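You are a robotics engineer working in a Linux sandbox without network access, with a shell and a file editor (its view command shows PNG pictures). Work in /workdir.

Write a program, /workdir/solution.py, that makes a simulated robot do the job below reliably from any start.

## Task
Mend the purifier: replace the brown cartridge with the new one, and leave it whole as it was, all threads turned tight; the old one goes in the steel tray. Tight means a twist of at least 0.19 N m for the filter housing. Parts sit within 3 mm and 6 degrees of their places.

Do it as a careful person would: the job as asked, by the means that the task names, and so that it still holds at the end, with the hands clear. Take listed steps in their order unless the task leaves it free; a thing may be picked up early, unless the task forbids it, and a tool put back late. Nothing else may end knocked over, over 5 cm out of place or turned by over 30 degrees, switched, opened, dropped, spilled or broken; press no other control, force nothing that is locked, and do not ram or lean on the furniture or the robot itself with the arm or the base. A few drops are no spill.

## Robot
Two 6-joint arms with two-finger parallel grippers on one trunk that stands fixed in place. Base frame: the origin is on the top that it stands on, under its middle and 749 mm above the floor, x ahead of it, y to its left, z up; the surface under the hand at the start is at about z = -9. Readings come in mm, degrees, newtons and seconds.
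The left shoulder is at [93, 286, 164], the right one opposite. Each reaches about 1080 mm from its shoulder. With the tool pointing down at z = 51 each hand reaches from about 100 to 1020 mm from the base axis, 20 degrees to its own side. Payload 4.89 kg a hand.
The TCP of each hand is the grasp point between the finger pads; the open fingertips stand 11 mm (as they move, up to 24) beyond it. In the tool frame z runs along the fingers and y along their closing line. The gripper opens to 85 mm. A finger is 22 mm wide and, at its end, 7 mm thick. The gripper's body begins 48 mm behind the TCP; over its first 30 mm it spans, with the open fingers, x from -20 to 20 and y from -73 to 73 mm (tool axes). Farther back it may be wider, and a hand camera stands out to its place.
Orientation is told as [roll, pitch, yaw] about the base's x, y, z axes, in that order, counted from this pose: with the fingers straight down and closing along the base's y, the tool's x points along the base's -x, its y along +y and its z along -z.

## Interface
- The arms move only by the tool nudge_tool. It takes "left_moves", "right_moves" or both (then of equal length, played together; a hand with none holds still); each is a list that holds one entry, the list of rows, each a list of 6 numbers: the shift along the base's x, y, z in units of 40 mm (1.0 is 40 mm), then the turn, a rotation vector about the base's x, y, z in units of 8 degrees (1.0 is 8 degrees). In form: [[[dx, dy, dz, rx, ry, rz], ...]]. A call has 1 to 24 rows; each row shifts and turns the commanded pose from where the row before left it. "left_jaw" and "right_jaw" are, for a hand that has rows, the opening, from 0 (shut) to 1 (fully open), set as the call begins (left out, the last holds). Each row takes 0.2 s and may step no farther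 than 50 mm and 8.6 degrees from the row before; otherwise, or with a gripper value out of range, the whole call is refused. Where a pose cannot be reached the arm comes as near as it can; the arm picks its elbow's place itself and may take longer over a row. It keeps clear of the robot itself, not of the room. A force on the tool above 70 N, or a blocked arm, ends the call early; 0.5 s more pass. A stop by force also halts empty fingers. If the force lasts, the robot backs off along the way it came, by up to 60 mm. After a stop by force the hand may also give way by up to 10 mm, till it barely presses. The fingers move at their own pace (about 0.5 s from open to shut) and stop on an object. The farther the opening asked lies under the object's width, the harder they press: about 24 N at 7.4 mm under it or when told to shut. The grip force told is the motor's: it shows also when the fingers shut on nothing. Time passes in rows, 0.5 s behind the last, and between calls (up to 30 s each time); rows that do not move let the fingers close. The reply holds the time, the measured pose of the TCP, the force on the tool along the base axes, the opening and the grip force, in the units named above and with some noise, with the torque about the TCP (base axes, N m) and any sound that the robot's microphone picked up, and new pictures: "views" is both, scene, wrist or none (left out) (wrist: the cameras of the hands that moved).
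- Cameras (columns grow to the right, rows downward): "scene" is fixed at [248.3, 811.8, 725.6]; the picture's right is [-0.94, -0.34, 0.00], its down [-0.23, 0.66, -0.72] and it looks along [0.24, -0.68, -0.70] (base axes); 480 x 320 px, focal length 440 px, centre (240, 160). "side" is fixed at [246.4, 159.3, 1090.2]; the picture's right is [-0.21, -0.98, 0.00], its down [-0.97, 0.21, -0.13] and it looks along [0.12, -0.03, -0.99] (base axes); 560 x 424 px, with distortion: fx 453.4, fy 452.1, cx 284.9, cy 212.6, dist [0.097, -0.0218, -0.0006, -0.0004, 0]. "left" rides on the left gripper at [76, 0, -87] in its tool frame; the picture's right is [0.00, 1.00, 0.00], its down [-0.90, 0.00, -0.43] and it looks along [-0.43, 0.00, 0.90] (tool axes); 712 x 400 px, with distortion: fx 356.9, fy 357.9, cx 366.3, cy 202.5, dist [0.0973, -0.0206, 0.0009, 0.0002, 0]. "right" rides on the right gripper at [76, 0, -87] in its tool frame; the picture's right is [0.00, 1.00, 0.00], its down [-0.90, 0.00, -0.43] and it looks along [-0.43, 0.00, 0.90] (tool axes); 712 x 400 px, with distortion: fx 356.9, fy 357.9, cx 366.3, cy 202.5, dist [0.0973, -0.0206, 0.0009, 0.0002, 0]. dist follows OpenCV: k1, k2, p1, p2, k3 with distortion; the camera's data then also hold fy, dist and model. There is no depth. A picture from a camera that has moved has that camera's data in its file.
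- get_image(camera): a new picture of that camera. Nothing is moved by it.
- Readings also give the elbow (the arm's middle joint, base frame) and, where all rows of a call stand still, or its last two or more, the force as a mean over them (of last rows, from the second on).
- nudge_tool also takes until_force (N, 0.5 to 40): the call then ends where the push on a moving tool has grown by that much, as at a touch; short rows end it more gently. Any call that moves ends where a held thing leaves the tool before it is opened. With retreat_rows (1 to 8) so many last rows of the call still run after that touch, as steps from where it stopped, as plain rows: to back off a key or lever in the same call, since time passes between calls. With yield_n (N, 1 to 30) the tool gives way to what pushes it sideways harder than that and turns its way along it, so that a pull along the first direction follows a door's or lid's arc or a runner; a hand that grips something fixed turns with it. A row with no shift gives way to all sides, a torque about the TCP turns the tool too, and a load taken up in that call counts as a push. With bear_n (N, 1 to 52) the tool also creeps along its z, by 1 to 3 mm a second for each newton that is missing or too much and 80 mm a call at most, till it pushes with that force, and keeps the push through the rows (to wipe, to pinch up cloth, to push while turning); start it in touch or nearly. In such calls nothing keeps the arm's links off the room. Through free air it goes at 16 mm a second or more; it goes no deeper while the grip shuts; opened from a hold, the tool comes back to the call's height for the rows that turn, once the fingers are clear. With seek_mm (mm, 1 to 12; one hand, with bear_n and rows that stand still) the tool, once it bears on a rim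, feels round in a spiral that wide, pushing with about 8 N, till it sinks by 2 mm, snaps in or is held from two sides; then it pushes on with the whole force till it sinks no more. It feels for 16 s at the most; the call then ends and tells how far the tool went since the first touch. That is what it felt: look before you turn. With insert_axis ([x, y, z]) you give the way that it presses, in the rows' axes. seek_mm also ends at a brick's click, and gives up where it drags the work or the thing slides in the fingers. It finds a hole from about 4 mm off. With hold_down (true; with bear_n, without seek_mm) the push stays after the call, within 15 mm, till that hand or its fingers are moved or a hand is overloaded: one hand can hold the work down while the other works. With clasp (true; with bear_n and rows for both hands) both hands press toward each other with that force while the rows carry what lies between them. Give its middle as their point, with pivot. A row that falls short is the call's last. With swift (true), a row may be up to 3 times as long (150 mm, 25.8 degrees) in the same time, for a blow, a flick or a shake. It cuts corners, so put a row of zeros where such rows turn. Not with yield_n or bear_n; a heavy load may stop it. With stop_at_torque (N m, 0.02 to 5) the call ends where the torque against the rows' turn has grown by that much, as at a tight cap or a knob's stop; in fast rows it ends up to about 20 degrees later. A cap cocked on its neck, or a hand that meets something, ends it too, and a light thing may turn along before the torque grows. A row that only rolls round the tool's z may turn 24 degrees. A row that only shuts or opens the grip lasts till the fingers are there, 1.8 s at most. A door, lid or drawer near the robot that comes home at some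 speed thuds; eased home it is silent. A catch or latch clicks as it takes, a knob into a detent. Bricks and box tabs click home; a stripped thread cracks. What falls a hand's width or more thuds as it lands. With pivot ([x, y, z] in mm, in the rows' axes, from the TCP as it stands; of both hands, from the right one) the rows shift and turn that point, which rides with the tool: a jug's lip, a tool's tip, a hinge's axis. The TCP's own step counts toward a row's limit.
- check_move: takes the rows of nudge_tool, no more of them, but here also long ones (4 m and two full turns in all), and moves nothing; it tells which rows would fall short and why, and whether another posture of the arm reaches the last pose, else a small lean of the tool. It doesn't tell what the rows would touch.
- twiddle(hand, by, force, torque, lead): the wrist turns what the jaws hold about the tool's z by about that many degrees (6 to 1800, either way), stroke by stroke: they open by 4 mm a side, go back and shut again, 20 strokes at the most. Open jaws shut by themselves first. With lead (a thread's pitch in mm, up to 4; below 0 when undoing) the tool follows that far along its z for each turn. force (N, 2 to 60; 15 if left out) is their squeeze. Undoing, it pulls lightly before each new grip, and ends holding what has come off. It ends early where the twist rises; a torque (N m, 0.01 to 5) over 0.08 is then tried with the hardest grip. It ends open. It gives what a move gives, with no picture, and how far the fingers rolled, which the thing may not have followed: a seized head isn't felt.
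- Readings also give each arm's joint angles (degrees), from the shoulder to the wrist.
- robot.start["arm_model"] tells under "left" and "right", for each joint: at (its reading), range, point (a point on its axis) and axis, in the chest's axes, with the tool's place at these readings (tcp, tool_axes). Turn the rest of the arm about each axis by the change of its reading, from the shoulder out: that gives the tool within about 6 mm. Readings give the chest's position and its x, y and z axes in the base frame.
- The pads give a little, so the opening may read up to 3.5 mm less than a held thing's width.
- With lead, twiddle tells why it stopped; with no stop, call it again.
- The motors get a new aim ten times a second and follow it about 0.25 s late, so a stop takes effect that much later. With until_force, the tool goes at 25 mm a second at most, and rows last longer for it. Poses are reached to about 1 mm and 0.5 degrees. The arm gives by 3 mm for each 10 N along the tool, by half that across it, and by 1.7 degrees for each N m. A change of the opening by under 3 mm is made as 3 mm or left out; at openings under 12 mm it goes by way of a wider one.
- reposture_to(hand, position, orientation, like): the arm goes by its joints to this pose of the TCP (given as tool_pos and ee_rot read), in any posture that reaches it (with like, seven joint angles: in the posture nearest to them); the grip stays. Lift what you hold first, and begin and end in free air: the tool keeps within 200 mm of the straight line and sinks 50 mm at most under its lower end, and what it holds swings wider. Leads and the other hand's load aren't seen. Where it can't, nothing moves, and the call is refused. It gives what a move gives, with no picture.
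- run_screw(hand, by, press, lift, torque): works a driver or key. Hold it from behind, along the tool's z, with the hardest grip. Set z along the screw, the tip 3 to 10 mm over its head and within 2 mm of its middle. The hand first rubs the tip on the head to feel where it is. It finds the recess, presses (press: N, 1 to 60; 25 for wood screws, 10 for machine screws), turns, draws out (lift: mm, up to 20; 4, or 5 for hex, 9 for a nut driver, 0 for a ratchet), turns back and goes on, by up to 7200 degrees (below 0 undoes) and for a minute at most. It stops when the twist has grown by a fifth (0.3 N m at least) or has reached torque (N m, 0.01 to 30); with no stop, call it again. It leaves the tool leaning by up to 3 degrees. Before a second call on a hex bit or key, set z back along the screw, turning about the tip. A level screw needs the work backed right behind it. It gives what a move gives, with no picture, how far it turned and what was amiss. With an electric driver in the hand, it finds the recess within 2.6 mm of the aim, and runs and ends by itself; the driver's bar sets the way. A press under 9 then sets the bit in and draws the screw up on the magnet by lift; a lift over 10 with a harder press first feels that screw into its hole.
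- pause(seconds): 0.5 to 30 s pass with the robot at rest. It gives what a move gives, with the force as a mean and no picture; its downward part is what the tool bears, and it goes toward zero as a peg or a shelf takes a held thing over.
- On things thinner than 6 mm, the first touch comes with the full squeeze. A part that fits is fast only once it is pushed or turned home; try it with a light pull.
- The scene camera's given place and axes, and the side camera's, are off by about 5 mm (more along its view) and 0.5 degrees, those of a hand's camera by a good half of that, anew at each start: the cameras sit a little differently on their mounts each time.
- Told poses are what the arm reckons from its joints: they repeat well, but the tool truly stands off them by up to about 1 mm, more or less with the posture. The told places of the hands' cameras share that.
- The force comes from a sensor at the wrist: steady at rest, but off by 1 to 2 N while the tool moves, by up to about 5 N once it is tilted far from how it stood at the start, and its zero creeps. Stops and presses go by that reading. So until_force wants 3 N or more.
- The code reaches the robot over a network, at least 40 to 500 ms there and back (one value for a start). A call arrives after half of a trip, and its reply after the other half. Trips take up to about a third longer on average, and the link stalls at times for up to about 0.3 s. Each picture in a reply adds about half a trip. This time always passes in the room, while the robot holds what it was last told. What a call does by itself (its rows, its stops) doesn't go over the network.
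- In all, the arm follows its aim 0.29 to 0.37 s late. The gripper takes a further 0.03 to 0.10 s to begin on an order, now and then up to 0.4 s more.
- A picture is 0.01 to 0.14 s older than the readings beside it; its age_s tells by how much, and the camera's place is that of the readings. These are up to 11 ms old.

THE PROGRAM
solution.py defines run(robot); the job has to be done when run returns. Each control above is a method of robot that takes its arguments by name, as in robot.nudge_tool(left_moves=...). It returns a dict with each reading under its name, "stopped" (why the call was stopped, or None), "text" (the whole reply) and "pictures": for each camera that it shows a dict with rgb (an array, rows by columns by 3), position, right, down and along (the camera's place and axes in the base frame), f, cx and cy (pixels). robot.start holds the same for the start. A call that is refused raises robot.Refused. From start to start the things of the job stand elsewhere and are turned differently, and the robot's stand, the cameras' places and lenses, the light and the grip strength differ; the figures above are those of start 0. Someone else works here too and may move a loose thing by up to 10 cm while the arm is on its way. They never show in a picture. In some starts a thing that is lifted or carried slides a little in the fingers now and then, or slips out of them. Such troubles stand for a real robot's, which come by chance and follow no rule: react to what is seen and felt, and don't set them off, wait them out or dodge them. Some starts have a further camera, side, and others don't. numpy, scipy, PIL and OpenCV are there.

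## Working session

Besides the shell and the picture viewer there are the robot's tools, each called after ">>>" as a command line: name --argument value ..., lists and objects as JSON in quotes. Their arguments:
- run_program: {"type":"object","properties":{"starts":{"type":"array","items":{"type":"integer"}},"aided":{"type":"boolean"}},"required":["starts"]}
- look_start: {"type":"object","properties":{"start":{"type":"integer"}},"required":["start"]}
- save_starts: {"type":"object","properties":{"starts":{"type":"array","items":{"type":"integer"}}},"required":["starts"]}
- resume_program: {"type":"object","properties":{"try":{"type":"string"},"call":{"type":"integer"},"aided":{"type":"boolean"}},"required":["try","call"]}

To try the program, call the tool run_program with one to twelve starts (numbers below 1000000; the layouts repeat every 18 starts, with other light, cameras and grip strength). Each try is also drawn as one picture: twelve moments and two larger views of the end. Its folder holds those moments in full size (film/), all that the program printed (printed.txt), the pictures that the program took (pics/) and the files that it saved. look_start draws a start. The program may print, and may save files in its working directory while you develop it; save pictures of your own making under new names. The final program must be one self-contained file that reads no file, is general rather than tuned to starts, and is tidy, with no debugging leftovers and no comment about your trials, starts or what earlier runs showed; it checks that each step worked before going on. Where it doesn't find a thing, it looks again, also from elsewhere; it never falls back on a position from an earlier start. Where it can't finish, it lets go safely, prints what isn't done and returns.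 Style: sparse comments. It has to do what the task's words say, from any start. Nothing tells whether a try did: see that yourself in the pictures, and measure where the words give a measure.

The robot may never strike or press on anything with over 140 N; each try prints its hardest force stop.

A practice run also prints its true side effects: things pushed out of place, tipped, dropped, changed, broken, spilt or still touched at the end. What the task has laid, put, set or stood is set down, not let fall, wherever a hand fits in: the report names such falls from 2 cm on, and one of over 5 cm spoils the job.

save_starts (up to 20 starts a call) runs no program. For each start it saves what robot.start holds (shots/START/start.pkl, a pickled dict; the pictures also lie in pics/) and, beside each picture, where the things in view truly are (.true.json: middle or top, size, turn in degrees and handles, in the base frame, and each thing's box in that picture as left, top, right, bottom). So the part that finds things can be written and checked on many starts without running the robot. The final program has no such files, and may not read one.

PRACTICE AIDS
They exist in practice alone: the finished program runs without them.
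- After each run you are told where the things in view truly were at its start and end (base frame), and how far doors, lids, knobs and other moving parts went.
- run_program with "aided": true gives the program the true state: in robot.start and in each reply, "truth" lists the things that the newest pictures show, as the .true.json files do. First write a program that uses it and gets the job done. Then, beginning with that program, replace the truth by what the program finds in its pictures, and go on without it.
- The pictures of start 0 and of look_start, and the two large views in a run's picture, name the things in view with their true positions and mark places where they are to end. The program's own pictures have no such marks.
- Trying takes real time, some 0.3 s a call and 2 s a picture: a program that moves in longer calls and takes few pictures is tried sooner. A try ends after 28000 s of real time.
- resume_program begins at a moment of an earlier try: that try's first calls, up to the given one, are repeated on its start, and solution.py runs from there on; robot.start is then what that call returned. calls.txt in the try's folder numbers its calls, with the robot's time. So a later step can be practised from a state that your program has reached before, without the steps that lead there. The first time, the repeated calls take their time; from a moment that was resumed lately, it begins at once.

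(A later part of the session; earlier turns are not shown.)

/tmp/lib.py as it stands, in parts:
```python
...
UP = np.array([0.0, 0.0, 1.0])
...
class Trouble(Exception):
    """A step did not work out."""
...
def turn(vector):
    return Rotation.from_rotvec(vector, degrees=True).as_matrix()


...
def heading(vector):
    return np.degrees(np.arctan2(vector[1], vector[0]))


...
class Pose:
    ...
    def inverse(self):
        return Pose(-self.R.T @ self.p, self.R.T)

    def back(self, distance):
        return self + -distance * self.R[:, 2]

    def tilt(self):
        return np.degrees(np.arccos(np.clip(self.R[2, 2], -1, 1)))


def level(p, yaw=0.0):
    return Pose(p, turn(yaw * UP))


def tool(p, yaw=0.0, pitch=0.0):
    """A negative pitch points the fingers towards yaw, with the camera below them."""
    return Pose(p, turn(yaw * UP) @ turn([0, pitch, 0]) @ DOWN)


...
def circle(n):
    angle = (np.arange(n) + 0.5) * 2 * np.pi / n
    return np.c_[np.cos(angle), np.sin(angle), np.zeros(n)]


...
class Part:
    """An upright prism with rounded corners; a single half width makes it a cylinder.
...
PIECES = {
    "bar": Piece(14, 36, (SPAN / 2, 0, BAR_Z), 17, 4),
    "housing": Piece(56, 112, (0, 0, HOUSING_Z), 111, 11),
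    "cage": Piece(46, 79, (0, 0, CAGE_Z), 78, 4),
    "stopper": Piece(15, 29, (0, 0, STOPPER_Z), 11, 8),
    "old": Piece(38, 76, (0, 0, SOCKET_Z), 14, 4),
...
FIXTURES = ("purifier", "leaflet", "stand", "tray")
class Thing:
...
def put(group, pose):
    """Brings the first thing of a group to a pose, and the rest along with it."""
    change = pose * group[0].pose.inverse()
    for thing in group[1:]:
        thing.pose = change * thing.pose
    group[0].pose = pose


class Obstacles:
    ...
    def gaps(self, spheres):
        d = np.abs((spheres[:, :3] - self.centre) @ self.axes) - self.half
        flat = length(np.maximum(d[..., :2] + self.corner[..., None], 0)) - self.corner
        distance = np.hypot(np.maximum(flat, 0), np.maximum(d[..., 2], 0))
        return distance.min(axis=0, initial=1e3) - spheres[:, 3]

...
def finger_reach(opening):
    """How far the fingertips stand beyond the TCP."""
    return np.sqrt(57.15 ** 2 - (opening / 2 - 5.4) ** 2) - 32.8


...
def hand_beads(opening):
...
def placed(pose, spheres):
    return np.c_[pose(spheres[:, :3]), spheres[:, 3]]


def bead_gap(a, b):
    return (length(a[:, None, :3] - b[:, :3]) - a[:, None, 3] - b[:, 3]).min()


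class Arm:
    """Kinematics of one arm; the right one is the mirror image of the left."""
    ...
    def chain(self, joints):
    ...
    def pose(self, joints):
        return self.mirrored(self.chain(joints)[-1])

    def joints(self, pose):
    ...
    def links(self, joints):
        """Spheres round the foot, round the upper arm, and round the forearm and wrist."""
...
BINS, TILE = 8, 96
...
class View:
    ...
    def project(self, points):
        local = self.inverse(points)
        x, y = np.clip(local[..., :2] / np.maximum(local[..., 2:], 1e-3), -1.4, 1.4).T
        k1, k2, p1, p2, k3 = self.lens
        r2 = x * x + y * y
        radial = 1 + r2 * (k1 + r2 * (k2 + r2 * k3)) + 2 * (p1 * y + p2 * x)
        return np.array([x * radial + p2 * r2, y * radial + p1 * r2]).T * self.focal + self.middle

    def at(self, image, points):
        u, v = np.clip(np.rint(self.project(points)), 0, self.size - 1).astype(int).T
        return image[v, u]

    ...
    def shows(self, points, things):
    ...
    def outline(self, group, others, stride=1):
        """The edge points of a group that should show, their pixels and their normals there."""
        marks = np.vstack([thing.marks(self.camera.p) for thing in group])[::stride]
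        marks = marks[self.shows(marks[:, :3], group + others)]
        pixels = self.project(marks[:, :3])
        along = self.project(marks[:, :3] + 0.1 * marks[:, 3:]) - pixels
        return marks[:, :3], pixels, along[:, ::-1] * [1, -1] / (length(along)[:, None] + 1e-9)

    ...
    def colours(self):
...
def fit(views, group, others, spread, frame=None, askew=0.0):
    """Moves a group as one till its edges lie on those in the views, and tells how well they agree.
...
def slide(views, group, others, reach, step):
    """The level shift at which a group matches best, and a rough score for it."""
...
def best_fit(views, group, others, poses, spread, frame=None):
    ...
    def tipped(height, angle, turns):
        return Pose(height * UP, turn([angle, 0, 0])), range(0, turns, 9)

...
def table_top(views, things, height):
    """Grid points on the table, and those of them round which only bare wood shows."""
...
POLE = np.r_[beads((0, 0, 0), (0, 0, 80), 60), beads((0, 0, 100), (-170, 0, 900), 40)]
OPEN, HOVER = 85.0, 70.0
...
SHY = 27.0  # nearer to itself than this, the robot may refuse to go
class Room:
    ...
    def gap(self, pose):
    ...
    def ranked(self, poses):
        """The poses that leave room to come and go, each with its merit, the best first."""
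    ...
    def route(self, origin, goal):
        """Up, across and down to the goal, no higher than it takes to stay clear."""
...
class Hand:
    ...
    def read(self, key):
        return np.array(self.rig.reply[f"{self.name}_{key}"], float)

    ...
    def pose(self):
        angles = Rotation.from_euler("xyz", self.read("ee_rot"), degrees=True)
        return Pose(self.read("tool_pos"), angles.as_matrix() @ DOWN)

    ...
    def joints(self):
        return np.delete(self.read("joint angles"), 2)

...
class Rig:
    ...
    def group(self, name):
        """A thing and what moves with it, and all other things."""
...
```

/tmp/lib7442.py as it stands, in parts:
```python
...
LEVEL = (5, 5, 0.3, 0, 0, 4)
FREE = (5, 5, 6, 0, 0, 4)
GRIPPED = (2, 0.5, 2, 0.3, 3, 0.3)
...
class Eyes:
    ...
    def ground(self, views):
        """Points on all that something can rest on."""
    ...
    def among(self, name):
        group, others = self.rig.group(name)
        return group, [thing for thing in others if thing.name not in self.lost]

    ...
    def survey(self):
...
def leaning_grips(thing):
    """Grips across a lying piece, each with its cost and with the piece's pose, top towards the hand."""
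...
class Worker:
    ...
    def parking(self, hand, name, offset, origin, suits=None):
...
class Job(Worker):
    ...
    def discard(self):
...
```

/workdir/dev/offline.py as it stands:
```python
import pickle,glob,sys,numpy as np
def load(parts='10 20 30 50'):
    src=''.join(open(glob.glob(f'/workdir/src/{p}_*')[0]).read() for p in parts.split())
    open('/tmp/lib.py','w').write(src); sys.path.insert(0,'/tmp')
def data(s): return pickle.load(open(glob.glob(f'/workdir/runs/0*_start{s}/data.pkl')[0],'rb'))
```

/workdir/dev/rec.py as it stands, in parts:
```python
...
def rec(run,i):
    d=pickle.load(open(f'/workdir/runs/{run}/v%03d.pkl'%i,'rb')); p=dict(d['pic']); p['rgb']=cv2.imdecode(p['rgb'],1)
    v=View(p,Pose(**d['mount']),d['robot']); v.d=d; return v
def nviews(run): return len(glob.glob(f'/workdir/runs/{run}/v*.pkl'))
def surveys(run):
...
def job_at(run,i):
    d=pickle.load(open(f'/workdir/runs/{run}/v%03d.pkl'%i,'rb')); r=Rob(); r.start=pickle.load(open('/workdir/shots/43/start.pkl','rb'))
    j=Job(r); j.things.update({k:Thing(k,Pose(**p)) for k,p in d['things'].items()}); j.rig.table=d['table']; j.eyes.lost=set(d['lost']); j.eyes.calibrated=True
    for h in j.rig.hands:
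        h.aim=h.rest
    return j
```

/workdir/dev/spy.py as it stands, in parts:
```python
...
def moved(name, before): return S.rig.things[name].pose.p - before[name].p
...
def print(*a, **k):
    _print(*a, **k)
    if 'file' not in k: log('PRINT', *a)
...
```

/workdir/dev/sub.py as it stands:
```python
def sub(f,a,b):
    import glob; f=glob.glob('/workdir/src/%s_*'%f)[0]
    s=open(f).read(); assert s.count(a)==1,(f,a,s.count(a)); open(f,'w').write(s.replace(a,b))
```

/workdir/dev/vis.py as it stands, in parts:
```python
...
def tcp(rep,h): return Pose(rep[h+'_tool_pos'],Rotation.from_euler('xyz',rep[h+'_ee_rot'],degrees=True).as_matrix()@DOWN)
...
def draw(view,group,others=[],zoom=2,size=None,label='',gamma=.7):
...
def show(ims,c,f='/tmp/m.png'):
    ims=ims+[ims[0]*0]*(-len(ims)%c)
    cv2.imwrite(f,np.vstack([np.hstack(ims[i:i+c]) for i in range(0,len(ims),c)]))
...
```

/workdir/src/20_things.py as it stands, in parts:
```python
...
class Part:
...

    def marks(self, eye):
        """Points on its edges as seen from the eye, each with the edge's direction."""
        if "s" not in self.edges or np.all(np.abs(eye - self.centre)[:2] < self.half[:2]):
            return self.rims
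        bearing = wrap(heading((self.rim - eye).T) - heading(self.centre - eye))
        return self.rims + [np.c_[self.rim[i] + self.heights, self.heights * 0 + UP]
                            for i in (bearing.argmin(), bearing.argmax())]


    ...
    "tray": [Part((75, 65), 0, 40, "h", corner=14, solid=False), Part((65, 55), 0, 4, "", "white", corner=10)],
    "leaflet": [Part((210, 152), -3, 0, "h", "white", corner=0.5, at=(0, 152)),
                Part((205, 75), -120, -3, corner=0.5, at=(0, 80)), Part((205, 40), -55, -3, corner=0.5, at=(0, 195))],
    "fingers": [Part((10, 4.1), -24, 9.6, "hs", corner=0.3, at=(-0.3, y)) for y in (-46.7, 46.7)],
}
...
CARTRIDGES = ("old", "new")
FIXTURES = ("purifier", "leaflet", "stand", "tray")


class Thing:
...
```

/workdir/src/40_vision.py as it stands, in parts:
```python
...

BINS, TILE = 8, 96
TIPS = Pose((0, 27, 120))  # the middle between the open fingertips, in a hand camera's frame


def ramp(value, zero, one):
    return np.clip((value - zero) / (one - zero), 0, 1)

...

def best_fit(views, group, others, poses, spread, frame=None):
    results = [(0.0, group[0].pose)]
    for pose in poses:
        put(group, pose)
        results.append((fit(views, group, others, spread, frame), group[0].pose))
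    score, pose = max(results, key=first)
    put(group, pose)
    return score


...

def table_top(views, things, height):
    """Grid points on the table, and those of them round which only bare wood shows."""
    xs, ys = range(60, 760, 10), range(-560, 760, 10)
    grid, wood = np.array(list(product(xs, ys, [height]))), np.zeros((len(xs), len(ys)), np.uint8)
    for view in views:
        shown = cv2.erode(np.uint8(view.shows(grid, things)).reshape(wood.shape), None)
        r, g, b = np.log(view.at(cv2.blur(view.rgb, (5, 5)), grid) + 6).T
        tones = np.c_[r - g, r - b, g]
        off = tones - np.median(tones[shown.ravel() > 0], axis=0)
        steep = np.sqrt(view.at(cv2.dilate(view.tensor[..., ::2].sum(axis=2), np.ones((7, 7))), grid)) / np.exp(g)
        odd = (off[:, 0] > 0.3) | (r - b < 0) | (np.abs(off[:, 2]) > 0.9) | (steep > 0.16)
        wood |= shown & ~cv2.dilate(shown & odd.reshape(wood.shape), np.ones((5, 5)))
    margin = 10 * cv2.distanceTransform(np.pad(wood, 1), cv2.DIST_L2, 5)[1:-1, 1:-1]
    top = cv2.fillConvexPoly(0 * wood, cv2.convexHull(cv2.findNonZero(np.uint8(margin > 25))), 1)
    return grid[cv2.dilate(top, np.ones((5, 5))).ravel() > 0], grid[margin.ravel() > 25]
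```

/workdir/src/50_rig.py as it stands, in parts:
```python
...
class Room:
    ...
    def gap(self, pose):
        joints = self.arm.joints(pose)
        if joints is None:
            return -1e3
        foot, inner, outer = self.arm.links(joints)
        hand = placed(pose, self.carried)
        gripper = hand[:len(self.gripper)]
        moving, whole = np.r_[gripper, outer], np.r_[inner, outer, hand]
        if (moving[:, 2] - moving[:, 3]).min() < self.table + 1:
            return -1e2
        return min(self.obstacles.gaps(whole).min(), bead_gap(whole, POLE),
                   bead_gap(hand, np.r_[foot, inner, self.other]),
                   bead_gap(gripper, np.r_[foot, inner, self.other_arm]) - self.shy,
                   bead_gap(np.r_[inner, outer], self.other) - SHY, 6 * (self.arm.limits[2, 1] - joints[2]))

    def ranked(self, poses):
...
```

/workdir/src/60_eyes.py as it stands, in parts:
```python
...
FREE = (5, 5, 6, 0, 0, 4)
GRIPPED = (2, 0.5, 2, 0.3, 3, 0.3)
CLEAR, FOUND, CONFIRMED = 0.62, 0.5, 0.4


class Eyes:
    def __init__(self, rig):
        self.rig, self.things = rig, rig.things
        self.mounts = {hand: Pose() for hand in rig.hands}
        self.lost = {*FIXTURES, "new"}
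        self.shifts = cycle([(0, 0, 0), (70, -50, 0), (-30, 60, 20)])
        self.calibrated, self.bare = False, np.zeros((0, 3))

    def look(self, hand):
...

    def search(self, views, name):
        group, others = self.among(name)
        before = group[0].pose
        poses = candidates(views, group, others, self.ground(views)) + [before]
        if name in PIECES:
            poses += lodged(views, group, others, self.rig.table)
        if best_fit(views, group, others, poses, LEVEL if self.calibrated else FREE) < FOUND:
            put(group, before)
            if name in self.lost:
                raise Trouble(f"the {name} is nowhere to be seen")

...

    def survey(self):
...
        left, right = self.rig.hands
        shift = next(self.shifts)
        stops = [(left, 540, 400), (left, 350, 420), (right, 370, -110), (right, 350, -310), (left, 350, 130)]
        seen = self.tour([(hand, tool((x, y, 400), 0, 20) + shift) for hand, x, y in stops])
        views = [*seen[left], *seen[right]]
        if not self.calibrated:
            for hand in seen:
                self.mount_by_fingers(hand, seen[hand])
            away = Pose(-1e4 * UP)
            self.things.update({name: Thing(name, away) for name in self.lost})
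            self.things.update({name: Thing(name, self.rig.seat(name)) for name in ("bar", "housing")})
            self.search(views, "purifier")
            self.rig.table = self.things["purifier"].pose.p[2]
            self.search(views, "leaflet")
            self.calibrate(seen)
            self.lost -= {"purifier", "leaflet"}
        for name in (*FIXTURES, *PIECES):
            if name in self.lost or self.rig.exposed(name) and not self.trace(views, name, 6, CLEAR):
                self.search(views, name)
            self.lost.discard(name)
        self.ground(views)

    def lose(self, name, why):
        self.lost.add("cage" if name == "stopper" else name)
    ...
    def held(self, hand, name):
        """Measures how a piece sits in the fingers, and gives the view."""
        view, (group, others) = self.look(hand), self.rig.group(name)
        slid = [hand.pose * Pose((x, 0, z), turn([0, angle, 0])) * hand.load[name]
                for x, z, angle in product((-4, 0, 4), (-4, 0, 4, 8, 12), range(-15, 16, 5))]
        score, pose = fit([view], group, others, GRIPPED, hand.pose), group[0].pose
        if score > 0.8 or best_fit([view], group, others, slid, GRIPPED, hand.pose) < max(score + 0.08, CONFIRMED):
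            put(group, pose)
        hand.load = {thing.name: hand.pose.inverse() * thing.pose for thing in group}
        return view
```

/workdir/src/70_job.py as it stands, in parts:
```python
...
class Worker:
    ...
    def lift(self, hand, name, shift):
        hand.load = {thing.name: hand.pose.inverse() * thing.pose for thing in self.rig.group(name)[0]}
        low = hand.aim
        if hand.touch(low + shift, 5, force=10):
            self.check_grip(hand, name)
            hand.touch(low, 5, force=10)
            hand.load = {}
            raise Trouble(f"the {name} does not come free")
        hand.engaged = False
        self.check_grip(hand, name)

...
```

View /tmp/m.png

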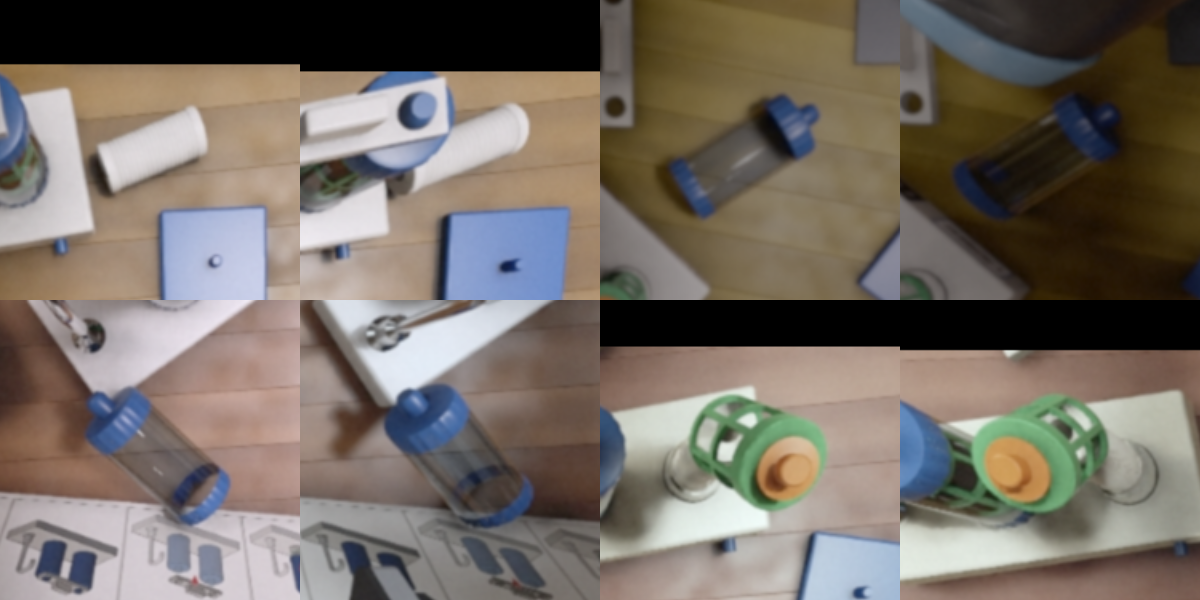

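```bash
cd /workdir/dev && python3 - <<'E'
from rec import *
run='030_start515'; j=job_at(run,63); v=rec(run,63); P=Pose(**v.d['pose']); h=j.rig.right
print(P.p,P.R[:,2],h.arm.joints(P),j.things['bar'].pose.p,j.rig.table)
for dz in (0,-31,-50):
    q=h.arm.joints(P+dz*UP); foot,inner,outer=h.arm.links(q); n,u,el,wr,fl,_=h.arm.chain(q)
    print(dz,'elbow',el*h.arm.mirror,'wrist',wr*h.arm.mirror,'low',(outer[:,2]-outer[:,3]).min().round(1),{k:Obstacles([t]).gaps(outer).min().round(1) for k,t in j.things.items() if k in FIXTURES+('housing',)})
ims=[draw(v,[j.things['bar']],zoom=.75)]
run='030_start510'; j=job_at(run,24); v=rec(run,24); g,o=j.rig.group('cage'); b=g[0].pose
print(fit([v],g,o,LEVEL),g[0].pose.p-b.p); ims.append(draw(v,g,o,zoom=.75))
for run,k,name,pos in (('030_start510',1,'bar',None),('030_start509',1,'bar',None)):
    S=surveys(run)[k]; j=job_at(run,S[-1]+1); vs=[rec(run,i) for i in S]; g,o=j.rig.group(name); print(g[0].pose.p,[len(v.outline(g,o)[0]) for v in vs])
    v=max(vs,key=lambda v:len(v.outline(g,o)[0])); ims.append(draw(v,g,o,zoom=.75))
show(ims,2)
E
```

```text
[326.6  -8.6  80.5] [ 0.7  0.4 -0.7] [ 47.8  24.5 145.8 218.1 103.3  11.9] [340.8  -0.2  45.9] -4.440379751904478
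0 elbow [ 177.9 -289.5  550.9] wrist [ 222.4 -240.3  164.5] low 107.7 {'stand': np.float64(493.3), 'leaflet': np.float64(226.0), 'tray': np.float64(87.6), 'purifier': np.float64(98.1), 'housing': np.float64(248.4)}
-31 elbow [ 210.2 -253.8  525.1] wrist [ 222.4 -240.3  133.5] low 76.7 {'stand': np.float64(479.8), 'leaflet': np.float64(210.9), 'tray': np.float64(56.6), 'purifier': np.float64(85.3), 'housing': np.float64(238.1)}
-50 elbow [ 228.8 -233.3  506.4] wrist [ 222.4 -240.3  114.5] low 57.7 {'stand': np.float64(472.3), 'leaflet': np.float64(201.7), 'tray': np.float64(37.6), 'purifier': np.float64(80.8), 'housing': np.float64(233.3)}
0.539571257759609 [ 0.5  2.5 -0.1]
[212.5 677.1  14. ] [0, 367, 0, 0, 0]
[764.2 201.9  16.9] [179, 0, 0, 0, 0]
```

View /tmp/m.png

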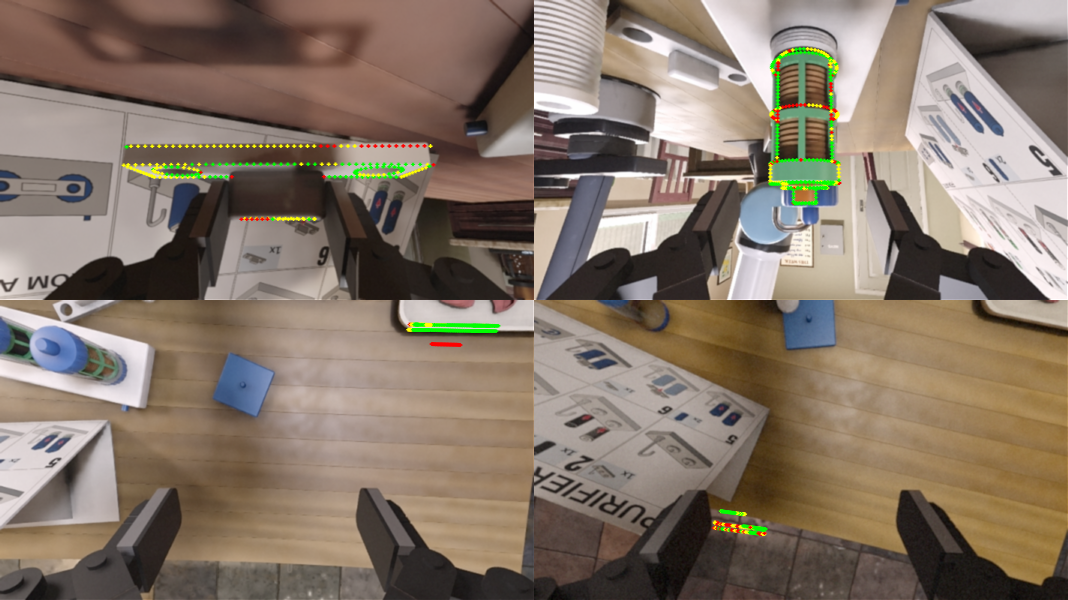

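```bash
cd /workdir/dev && python3 - <<'E'
from rec import *
run='030_start515'; j=job_at(run,63); v=rec(run,63); P=Pose(**v.d['pose']); h=j.rig.right
for dz in (0,-31,-40,-50):
  for sh in ((0,0,0),(4.7,2.3,0)):
    q=h.arm.joints(P+dz*UP+np.array(sh)); foot,inner,outer=h.arm.links(q); g=Obstacles([j.things['old']]).gaps(outer); print(dz,g.min().round(1),g.argmin(),len(g),outer[g.argmin()])
print(j.things['old'].pose.p)
run='030_start510'; j=job_at(run,24); v=rec(run,24); g,o=j.rig.group('cage'); b=g[0].pose; print([ (t['name'],t['centre']) for t in v.d['truth'] if 'cage' in t['name']], b.p, j.things['purifier'].pose.p,[t.name for t in g])
for d in range(-16,17,4):
    put(g,b+np.array([.37,.93,0])*d); print(d,round(fit([v],g,o,LEVEL),2),g[0].pose.p-b.p)
E
cd ../runs; grep -h -A1 "STEP draw" 0[23]*/log.txt | grep "confirm" | cut -c9-90; grep -A60 "STEP put the locking bar back" 030_start515/log.txt | grep -E "touch|PRINT" | cut -c1-100 | head -5
```

```text
0 50.3 21 34 [ 232.1 -249.   164.5   42. ]
0 48.5 21 34 [ 235.9 -247.   164.5   42. ]
-31 23.8 21 34 [ 232.1 -249.   133.5   42. ]
-31 21.3 20 33 [ 235.9 -247.   133.5   42. ]
-40 17.0 20 33 [ 232.1 -249.   124.5   42. ]
-40 14.1 21 34 [ 235.9 -247.   124.5   42. ]
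-50 10.1 20 33 [ 232.1 -249.   114.5   42. ]
-50 6.9 21 34 [ 235.9 -247.   114.5   42. ]
[ 277.9 -212.    -1.8]
[('guard cage', [287.0, 94.0, 86.0]), ('guard cage', [267.0, 1.0, 86.0])] [287.3  91.9  45.9] [287.3  91.9  -2.4] ['cage', 'stopper', 'old']
-16 0.59 [ -5.2 -13.2  -0.3]
-12 0.58 [ -4.3 -10.6  -0.3]
-8 0.58 [-3.2 -6.2 -0.2]
-4 0.59 [-0.6 -1.2 -0.1]
0 0.54 [ 0.5  2.5 -0.1]
4 0.54 [ 0.5  2.6 -0.1]
8 0.51 [1.5 5.7 0.1]
12 0.47 [3.7 9.4 0.2]
16 0.49 [ 5.8 14.9  0.1]
confirm v21 l cage 0.61 [-1.3 -1.8 -0.3] err [-1.1 -2.6  0.6] 
confirm v27 l cage 0.16 [0. 0. 0.] err [-10.3  33.6   0.3] FAIL
confirm v17 l cage 0.69 [ 0.7  1.  -0.3] err [0.9 0.6 0.5] 
confirm v21 l cage 0.65 [-0.1 -2.3  0.5] err [-0.2  0.3  0.7] 
confirm v21 l cage 0.69 [-0.5 -2.4 -0.4] err [ 0.2 -3.1  0.4] 
confirm v21 l cage 0.67 [-1.4 -2.4  0. ]  
confirm v21 l cage 0.67 [ 0.4  1.3 -0.3] err [1.  0.9 0.5] 
confirm v17 l cage 0.66 [-1.9  0.9 -0.6] err [0.2 1.7 0.1] 
confirm v17 l cage 0.70 [ 0.7  1.5 -0.4] err [ 0.9  1.3 -0.2] 
confirm v19 l cage 0.72 [ 0.2  1.2 -0.3] err [1.1 0.8 0.3] 
confirm v28 l cage 0.64 [ 0.7  0.7 -0.3] err [ 1.5 -0.3  0. ] 
confirm v17 l cage 0.60 [-0.9 -1.8 -0.1] err [-1.3 -1.2  0.3] 
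confirm v21 l cage 0.70 [ 0.1  0.4 -0.3] err [ 0.1  1.  -1.1] 
confirm v20 l cage 0.69 [-0.   0.5 -0.2] err [-0.   1.6 -0.2] 
confirm v38 l cage 0.69 [ 0.7  1.  -0.4] err [-0.   0.6 -0.3] 
confirm v17 l cage 0.66 [-1.5 -0.8 -0. ] err [-2.7 -1.9 -0.1] 
confirm v24 l cage 0.58 [ -4.3 -10.6  -0.3] err [ -4.1 -12.7   0.1] 
confirm v21 l cage 0.69 [ 0.1  0.9 -0.2]  
confirm v24 l cage 0.68 [-1.4 -1.9 -0.1] err [-1.5 -1.9 -0. ] 
confirm v31 l cage 0.73 [ 0.4  1.5 -0.2] err [1.4 0.7 0.2] 
confirm v17 l cage 0.63 [-12.1  -5.8  -0.2] err [-12.   -5.8   0.8] 
confirm v24 l cage 0.70 [-0.1  1.2  0.1] err [0.3 0.8 0.9] 
 771.5   touch set_down [-0.2  0.9 31.1] [-0.4 -1.6 -3. ] True
 771.5 PRINT Trying to put the locking bar back: the bar did not meet the ground where it should
 785.7   touch insert [ 0.7  0.3 24.1] [ 2.4 -2.4  5.6] True
 790.3   touch insert [-0.2  0.3 24.2] [ 2.8 -2.2  4.7] True
 795.0   touch insert [ 0.1 -0.2 24. ] [ 2.7 -2.3  5.1] True
```

```bash
cd /workdir/dev && grep -c check_move ../runs/030_start5{21,18}/calls.txt; python3 - <<'E'
from rec import *
for run,name in (('030_start521','new'),('030_start518','housing')):
    S=surveys(run)[-1]; j=job_at(run,S[-1]); j.eyes.ground([rec(run,i) for i in S]); th=j.things[name]
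    for h in j.rig.hands:
        room=j.room(h,name,spare=9,shy=0); r2=j.room(h,name,spare=9)
        ok=[(c,p,g) for c,p,g in leaning_grips(th) if room.ranked([g])]
        print(run,h.name,[(round(180-g.tilt()),round(room.gap(g)),round(r2.gap(g)),bool(room.route(h.aim,g.back(HOVER))),bool(j.parking(h,name,g.inverse()*p,g+(25*UP-50*g.R[:,2])))) for c,p,g in ok][:8])
        H=83.2 if name=='new' else 114.7; out=[]
        for share,lean,side,swing in product((.1,.35,.65,.9),range(-60,61,15),(0,1),(0,-12,12,-24,24)):
            point,axis=th.pose(share*H*UP),th.pose.R[:,2]
            g=tool(point,heading(axis)+180*side,lean*(1-2*side)); g=Pose(point,turn(axis*swing)@g.R).back(finger_reach(PIECES[name].width)-9)
            if room.gap(g)>2: out.append((share,lean,side,swing,round(room.gap(g)),round(r2.gap(g)),int(bool(room.ranked([g])))))
        print(len(out),sorted(out,key=lambda o:-o[5])[:10])
E
```

```text
../runs/030_start521/calls.txt:6
../runs/030_start518/calls.txt:14
030_start521 left [(19, 10, 10, True, False)]
2 [(0.65, 15, 0, -12, 10, 10, 1), (0.1, 30, 0, -12, 9, 9, 1)]
030_start521 right [(19, 10, 10, True, False)]
9 [(0.1, 15, 0, -12, 17, 17, 0), (0.35, 0, 0, -12, 13, 13, 0), (0.1, 0, 0, -12, 16, 12, 0), (0.1, 0, 1, -12, 16, 12, 0), (0.35, 15, 0, -12, 12, 12, 0), (0.65, 15, 0, -12, 10, 10, 1), (0.65, 0, 0, -12, 9, 9, 0), (0.9, -15, 0, -12, 7, 7, 0), (0.9, 0, 0, -12, 7, 7, 0)]
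030_start518 left []
86 [(0.65, -15, 1, 12, 72, 72, 1), (0.65, -15, 1, 24, 68, 68, 1), (0.9, -15, 1, 24, 74, 65, 1), (0.9, -30, 1, 0, 64, 64, 1), (0.65, -15, 1, 0, 62, 62, 1), (0.9, -30, 1, -12, 61, 61, 1), (0.9, -30, 1, 12, 57, 57, 1), (0.35, 0, 1, 24, 56, 56, 1), (0.9, -15, 1, 12, 54, 54, 1), (0.9, -30, 1, 24, 53, 53, 1)]
030_start518 right [(19, 14, 0, True, False), (19, 14, -7, True, True)]
78 [(0.35, -15, 1, 24, 38, 38, 1), (0.35, 15, 0, 24, 36, 36, 1), (0.1, 30, 0, 24, 36, 33, 1), (0.9, -30, 1, 24, 53, 30, 1), (0.1, 0, 1, 24, 29, 29, 1), (0.9, -30, 0, 12, 27, 27, 0), (0.65, -30, 1, 24, 26, 26, 1), (0.65, -15, 1, 24, 53, 26, 1), (0.1, 15, 1, 24, 37, 25, 1), (0.65, 0, 0, 24, 38, 25, 1)]
```

```bash
cd /workdir/dev && python3 - <<'E'
from rec import *
for run,i,rem in (('030_start514',41,54),('030_start504',33,67)):
    j=job_at(run,i); v=rec(run,i); P=Pose(**v.d['pose']); h=j.rig.left
    P=P.back(-(70-rem)-3); q=h.arm.joints(P); foot,inner,outer=h.arm.links(q); hb=hand_beads(55); g=placed(P,hb)
    print(run,P.p,P.R[:,2],P.R[:,0],q)
    for k,t in j.things.items():
        O=Obstacles([t]); a,b,c=O.gaps(g),O.gaps(outer),O.gaps(inner)
        if min(a.min(),b.min(),c.min())<60: print('  ',k,a.min().round(),hb[a.argmin()],'outer',b.min().round(),b.argmin(),len(b),'inner',c.min().round())
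    for n in range(1,nviews(run)+1):
        t=[t for t in pickle.load(open(f'/workdir/runs/{run}/v%03d.pkl'%n,'rb'))['truth'] or [] if 'leaflet' in t['name']]
        if t and abs(n-i)<16: print(n,t[0]['centre'][:2],end=' ')
    print()
E
```

```text
030_start514 [474.3 255.   73.3] [-0.5  0.  -0.9] [-0.9  0.   0.5] [  3.9  19.5 106.7  96.4  89.3   1.5]
   leaflet 7.0 [   0.    0. -150.   45.] outer 12.0 33 34 inner 399.0
   housing 57.0 [  0.  -39.5 -20.1  17. ] outer 207.0 27 34 inner 321.0
   cage 20.0 [ -6.  -30.5  14.9   5.5] outer 247.0 32 34 inner 302.0
   stopper 28.0 [ -6.  -30.5  14.9   5.5] outer 252.0 32 34 inner 386.0
26 [591.0, 186.0] 27 [591.0, 186.0] 28 [591.0, 186.0] 32 [591.0, 186.0] 33 [591.0, 186.0] 34 [591.0, 186.0] 35 [591.0, 186.0] 36 [591.0, 186.0] 37 [591.0, 186.0] 38 [591.0, 186.0] 39 [591.0, 186.0] 40 [591.0, 186.0] 41 [593.0, 187.0] 42 [593.0, 187.0] 46 [593.0, 187.0] 47 [594.0, 187.0] 48 [594.0, 187.0] 49 [594.0, 187.0] 50 [594.0, 187.0] 51 [594.0, 187.0] 52 [594.0, 187.0] 53 [594.0, 187.0] 54 [594.0, 187.0] 55 [594.0, 187.0] 56 [594.0, 187.0] 
030_start504 [469.4  -0.5  82.6] [-0.5  0.  -0.9] [-0.9  0.1  0.5] [27.6 32.6 85.2 90.9 78.2 21.5]
   leaflet 9.0 [   0.    0. -150.   45.] outer 21.0 33 34 inner 477.0
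   old 36.0 [ -6.  -30.5  14.9   5.5] outer 266.0 31 34 inner 421.0
18 [586.0, 60.0] 19 [586.0, 60.0] 20 [586.0, 60.0] 21 [586.0, 60.0] 22 [586.0, 60.0] 23 [586.0, 60.0] 24 [586.0, 60.0] 25 [586.0, 60.0] 26 [586.0, 60.0] 27 [586.0, 60.0] 30 [588.0, 61.0] 32 [588.0, 61.0] 33 [593.0, 59.0] 36 [597.0, 59.0] 38 [597.0, 59.0] 39 [597.0, 59.0] 40 [597.0, 59.0] 41 [597.0, 59.0] 42 [597.0, 59.0] 43 [597.0, 59.0] 44 [597.0, 59.0] 45 [597.0, 59.0] 46 [597.0, 59.0] 47 [597.0, 59.0] 48 [597.0, 59.0] 
```

```bash
cd /workdir/runs && ls 030_start504/film 030_start514/film | head -40; python3 -c "
import cv2;print(cv2.imread('030_start504/film/'+sorted(__import__('os').listdir('030_start504/film'))[0]).shape)"
```

```text
030_start504/film:
00_0s.png
01_56s.png
02_103s.png
03_129s.png
04_183s.png
05_232s.png
06_274s.png
07_342s.png
08_435s.png
09_555s.png
10_652s.png
11_800s.png

030_start514/film:
00_0s.png
01_55s.png
02_98s.png
03_128s.png
04_186s.png
05_221s.png
06_276s.png
07_327s.png
08_416s.png
09_512s.png
10_605s.png
11_735s.png
(400, 640, 3)
```

```bash
cd /workdir/dev && python3 - <<'E'
from rec import *
import vis
ims=[]
for s in (509,514,515,516,518,504,506,510,512,521,43):
    st=pickle.load(open(f'/workdir/shots/{s}/start.pkl','rb')); v=View(st['pictures']['scene'],Pose(),np.zeros((0,4)))
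    P=vis.tcp(st,'right'); P=Pose(P.p,P.R); c=v.project(P([[0,0,-140]]))[0]
    if c[1]<55 or len(ims)>3: continue
    z=4; M=np.array([[z,0,150-z*c[0]],[0,z,260-z*c[1]]]); im=cv2.warpAffine(np.ascontiguousarray(np.asarray(st['pictures']['scene']['rgb'])[...,::-1]),M,(300,520),flags=cv2.INTER_CUBIC)
    B=np.r_[placed(P,hand_beads(85)[-5:]),Arm('right',st).links(np.delete(st['right_joint angles'],2))[2][-5:]]
    for b in B:
        p=v.project(b[None,:3])[0]*z+M[:,2]; cv2.circle(im,tuple(p.astype(int)),int(z*v.focal[0]*b[3]/v.inverse(b[:3])[2]),(0,255,0),1)
    ims.append(im)
show(ims,4); print(len(ims))
E
```

```text
4
```

View /tmp/m.png

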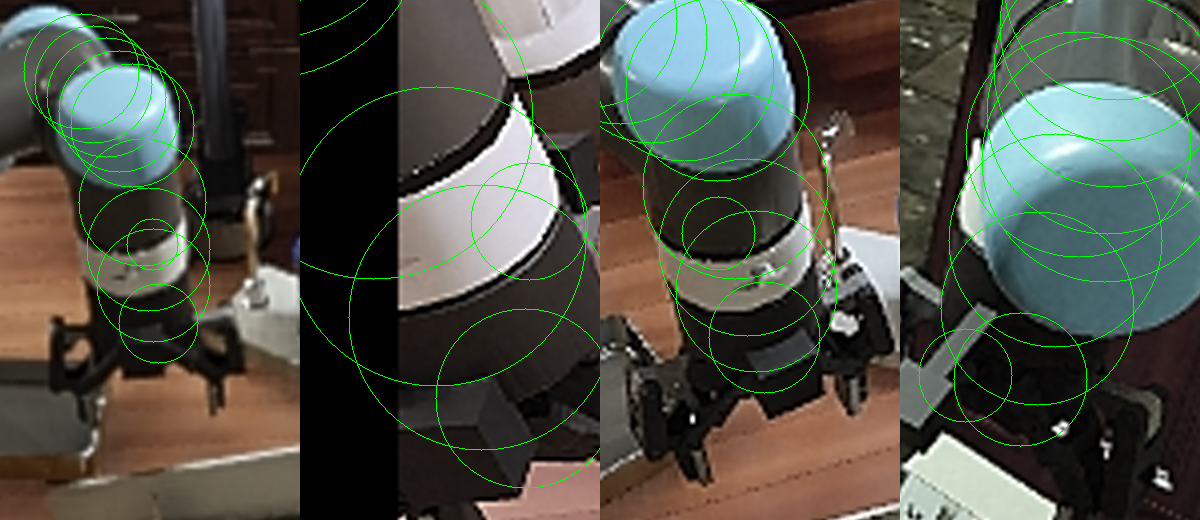

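```bash
cd /workdir && cp -r src /tmp/src_030 && cd dev && python3 - <<'E'
from sub import sub
import re
def between(f,a,b,new):
    import glob; f=glob.glob('/workdir/src/%s_*'%f)[0]; s=open(f).read(); i=s.index(a); j=s.index(b,i); open(f,'w').write(s[:i]+new+s[j:])
open('sub.py','a').write('''def between(f,a,b,new):
    import glob; f=glob.glob('/workdir/src/%s_*'%f)[0]; s=open(f).read(); assert s.count(a)==1,(a,s.count(a)); i=s.index(a); j=s.index(b,i); open(f,'w').write(s[:i]+new+s[j:])
''')
# margins
sub(50,'''        return min(self.obstacles.gaps(whole).min(), bead_gap(whole, POLE),
                   bead_gap(hand, np.r_[foot, inner, self.other]),
                   bead_gap(gripper, np.r_[foot, inner, self.other_arm]) - self.shy,
                   bead_gap(np.r_[inner, outer], self.other) - SHY, 6 * (self.arm.limits[2, 1] - joints[2]))
''','''        return min(self.obstacles.gaps(np.r_[links + [0, 0, 0, 20], hand]).min(), bead_gap(np.r_[links, hand], POLE),
                   bead_gap(hand, np.r_[foot, inner, self.other]),
                   bead_gap(gripper, np.r_[foot, inner, self.other_arm]) - self.shy,
                   bead_gap(links, self.other) - SHY, 6 * (self.arm.limits[2, 1] - joints[2]))
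''')
sub(50,'moving, whole = np.r_[gripper, outer], np.r_[inner, outer, hand]','moving, links = np.r_[gripper, outer], np.r_[inner, outer]')
sub(20,'''corner=0.5, at=(0, 152)),
''','''corner=0.5, at=(0, 152)),
                Part((210, 100), 0, 18, corner=0.5, at=(0, 204), solid=False),
''')
# vision
between(40,'def best_fit(','def table_top(','''def best_fit(views, group, others, poses, spread, frame=None, favour=0.0):
    """Fits a group from each of the poses and keeps the best result; the first has so much in its favour."""
    results = [(0.0, 0.0, group[0].pose)]
    for i, pose in enumerate(poses):
        put(group, pose)
        score = fit(views, group, others, spread, frame)
        results.append((score + favour * (i == 0 and score > CONFIRMED), score, group[0].pose))
    _, score, pose = max(results, key=first)
    put(group, pose)
    return score


def leading(found, count):
    return [pose for _, pose in sorted(found, key=first, reverse=True)[:count]]


def resting(views, group, others, ground, tilts):
    """The most likely poses of a group that rests on any of these ground points, at any of these tilts."""
    lead, obstacles, found = group[0], Obstacles([thing for thing in others if thing.name != "tray"]), []
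    before, part = lead.pose, [part for part in lead.parts if part.colour][-1]
    core = (0.7 * lead.beads + 0.3 * np.r_[lead.middle, 0]) * [1, 1, 1, 0]
    for tilt in tilts:
        posture = lead.tipped(tilt)
        posture += posture(part.centre) * [-1, -1, 0]
        probes = ground + posture(part.centre)
        votes = sum(v.shows(probes, others) * (v.at(v.colours[part.colour], probes) - 0.35) for v in views)
        tiles = np.c_[TILE * np.rint(ground[:, :2] / TILE), ground[:, 2]]
        yaws = HEADINGS.get((lead.name, tilt), range(0, 360, 9) if tilt else [0])
        for tile, yaw in product(np.unique(tiles[votes > 0], axis=0), yaws):
            put(group, level(tile, heading(before.R[:, 0]) + yaw) * posture)
            score, shift = slide(views, group, others, TILE / 2, 4)
            if obstacles.gaps(placed(lead.pose + shift, core)).min() > 0:
                found.append((score, lead.pose + shift))
    put(group, before)
    return leading(found, 25)


def lodged(views, group, others, floor, tilts):
    """The most likely poses of a group that was caught somewhere on its way straight down."""
    lead, obstacles, found = group[0], Obstacles([thing for thing in others if thing.name == "purifier"]), []
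    before, centre = lead.pose, level(lead.centre, heading(lead.pose.R[:, 0]))
    for drop, tilt in product(np.arange(-8, centre.p[2] - floor, 4), np.unique(np.kron(tilts, circle(12).T).T, axis=0)):
        put(group, centre * Pose(-drop * UP, turn(tilt)) * Pose(-lead.middle))
        score, shift = slide(views, group, others, 27, 3)
        if obstacles.gaps(np.r_[lead.centre + shift, 0][None])[0] > 0:
            found.append((score, lead.pose + shift))
    put(group, before)
    return leading(found, 5 * len(tilts))


''')
sub(40,'BINS, TILE = 8, 96\n','''BINS, TILE = 8, 96
CLEAR, FOUND, CONFIRMED = 0.62, 0.5, 0.4
HEADINGS = {("purifier", 0): range(0, 360, 4), ("leaflet", 60): range(-44, 45, 2), ("stand", 0): range(0, 90, 9),
            ("tray", 0): range(0, 180, 6), ("bar", 0): range(-90, 90, 6),
            ("old", 90): range(0, 180, 9), ("new", 90): range(0, 180, 9)}
''')
sub(60,'CLEAR, FOUND, CONFIRMED = 0.62, 0.5, 0.4\n','')
sub(60,'GRIPPED = ','TUMBLED = (5, 5, 6, 6, 6, 6)\nGRIPPED = ')
sub(20,'FIXTURES = ("purifier", "leaflet", "stand", "tray")\n','''FIXTURES = ("purifier", "leaflet", "stand", "tray")
TILTS = {**dict.fromkeys(FIXTURES, [0]), **dict.fromkeys(PIECES, [0, 90]), "leaflet": [60], "bar": [0, 109]}
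''')
sub(20,'''    def marks(self, eye):
        eye = self.pose.inverse()(eye)''','''    def tipped(self, tilt):
        """Its pose on level ground when tipped about its x, with its middle over the origin."""
        pose = Pose(R=turn([tilt, 0, 0]))
        return pose + -np.r_[pose(self.middle)[:2], min(pose(part.corners)[:, 2].min() for part in self.parts)]

    def marks(self, eye):
        eye = self.pose.inverse()(eye)''')
between(60,'    def search(self','    def survey(self','''    def guesses(self, views, name):
        """Batches of poses to try a thing at, the usual ones first, each with its spread."""
        group, others = self.among(name)
        ground = self.ground(views)

        def novel(poses, spread):
            return [pose for pose in poses if not self.background or best_fit(views, group, others, [pose], spread)
                    > fit(self.background, group, others, spread) + 0.15]

        yield [group[0].pose] + novel(resting(views, group, others, ground, TILTS[name]), LEVEL), LEVEL
        if name in PIECES:
            yield lodged(views, group, others, self.rig.table, [0]), FREE
            caught = lodged(views, group, others, self.rig.table, [15, 35])
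            yield novel(caught + resting(views, group, others, ground, [15, 35, 55, 75, 110]), TUMBLED), TUMBLED

    def search(self, views, name):
        group, others = self.among(name)
        before, found, least = group[0].pose, None, FOUND if name in self.lost else CLEAR
        for poses, spread in self.guesses(views, name):
            score = best_fit(views, group, others, poses, spread if self.calibrated else FREE)
            if score > least:
                found, least = group[0].pose, score + 0.08
            put(group, before)
            if spread == FREE and least > 0.74:
                break
        put(group, found or before)
        if name in self.lost and not found:
            raise Trouble(f"the {name} is nowhere to be seen")

    def trace(self, views, name, reach, least):
        """Whether a thing shows within reach of where it should be; if so, its pose is corrected."""
        group, others = self.among(name)
        before = group[0].pose
        poses = [before, before + slide(views, group, others, reach, reach / 12)[1]]
        if best_fit(views, group, others, poses, LEVEL, favour=0.08) >= least:
            return True
        put(group, before)
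        return False

''')
sub(60,'''    def survey(self):
        """Looks over the table, each time from other places, and finds what is lost or was moved."""
        left, right = self.rig.hands
        shift = next(self.shifts)
''','''    def survey(self, shift):
        """Looks over the table from places shifted by so much, and finds what is lost or was moved."""
        left, right = self.rig.hands
''')
sub(60,'''        self.shifts = cycle([(0, 0, 0), (70, -50, 0), (-30, 60, 20)])
        self.calibrated, self.bare = False, np.zeros((0, 3))
''','''        self.calibrated, self.bare, self.background = False, np.zeros((0, 3)), []
''')
sub(60,'''            self.lost.discard(name)
        self.ground(views)
''','''            self.lost.discard(name)
        self.ground(views)
        self.background = self.background or views
''')
sub(60,'away = Pose(-1e4 * UP)','away = level(-1e4 * UP, -90)')
between(60,'        score, pose = fit([view], group, others, GRIPPED','        hand.load = {thing.name','''        if fit([view], group, others, GRIPPED, hand.pose) < 0.8:
            pose = group[0].pose
            if best_fit([view], group, others, [pose] + slid, GRIPPED, hand.pose, 0.08) < CONFIRMED:
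                put(group, pose)
''')
E
python3 - <<'E'
from rec import *
for n,t in TILTS.items():
    print(n,[Thing(n,Pose()).tipped(a).p for a in t])
E
```

```text
purifier [array([-75. ,   7.5,   0. ])]
leaflet [array([   0. , -120.2,   55.7])]
stand [array([ 0.,  0., -2.])]
tray [array([0., 0., 0.])]
bar [array([0., 0., 0.]), array([ 0. , 14.2, 16.9])]
housing [array([ 0. ,  0. , -1.5]), array([ 0. , 67.2, 27.7])]
cage [array([0., 0., 0.]), array([ 0. , 40.5, 23. ])]
stopper [array([0., 0., 0.]), array([ 0. ,  6.5, 15. ])]
old [array([0., 0., 0.]), array([ 0. , 41.6, 18.7])]
new [array([0., 0., 0.]), array([ 0. , 41.6, 18.7])]
```

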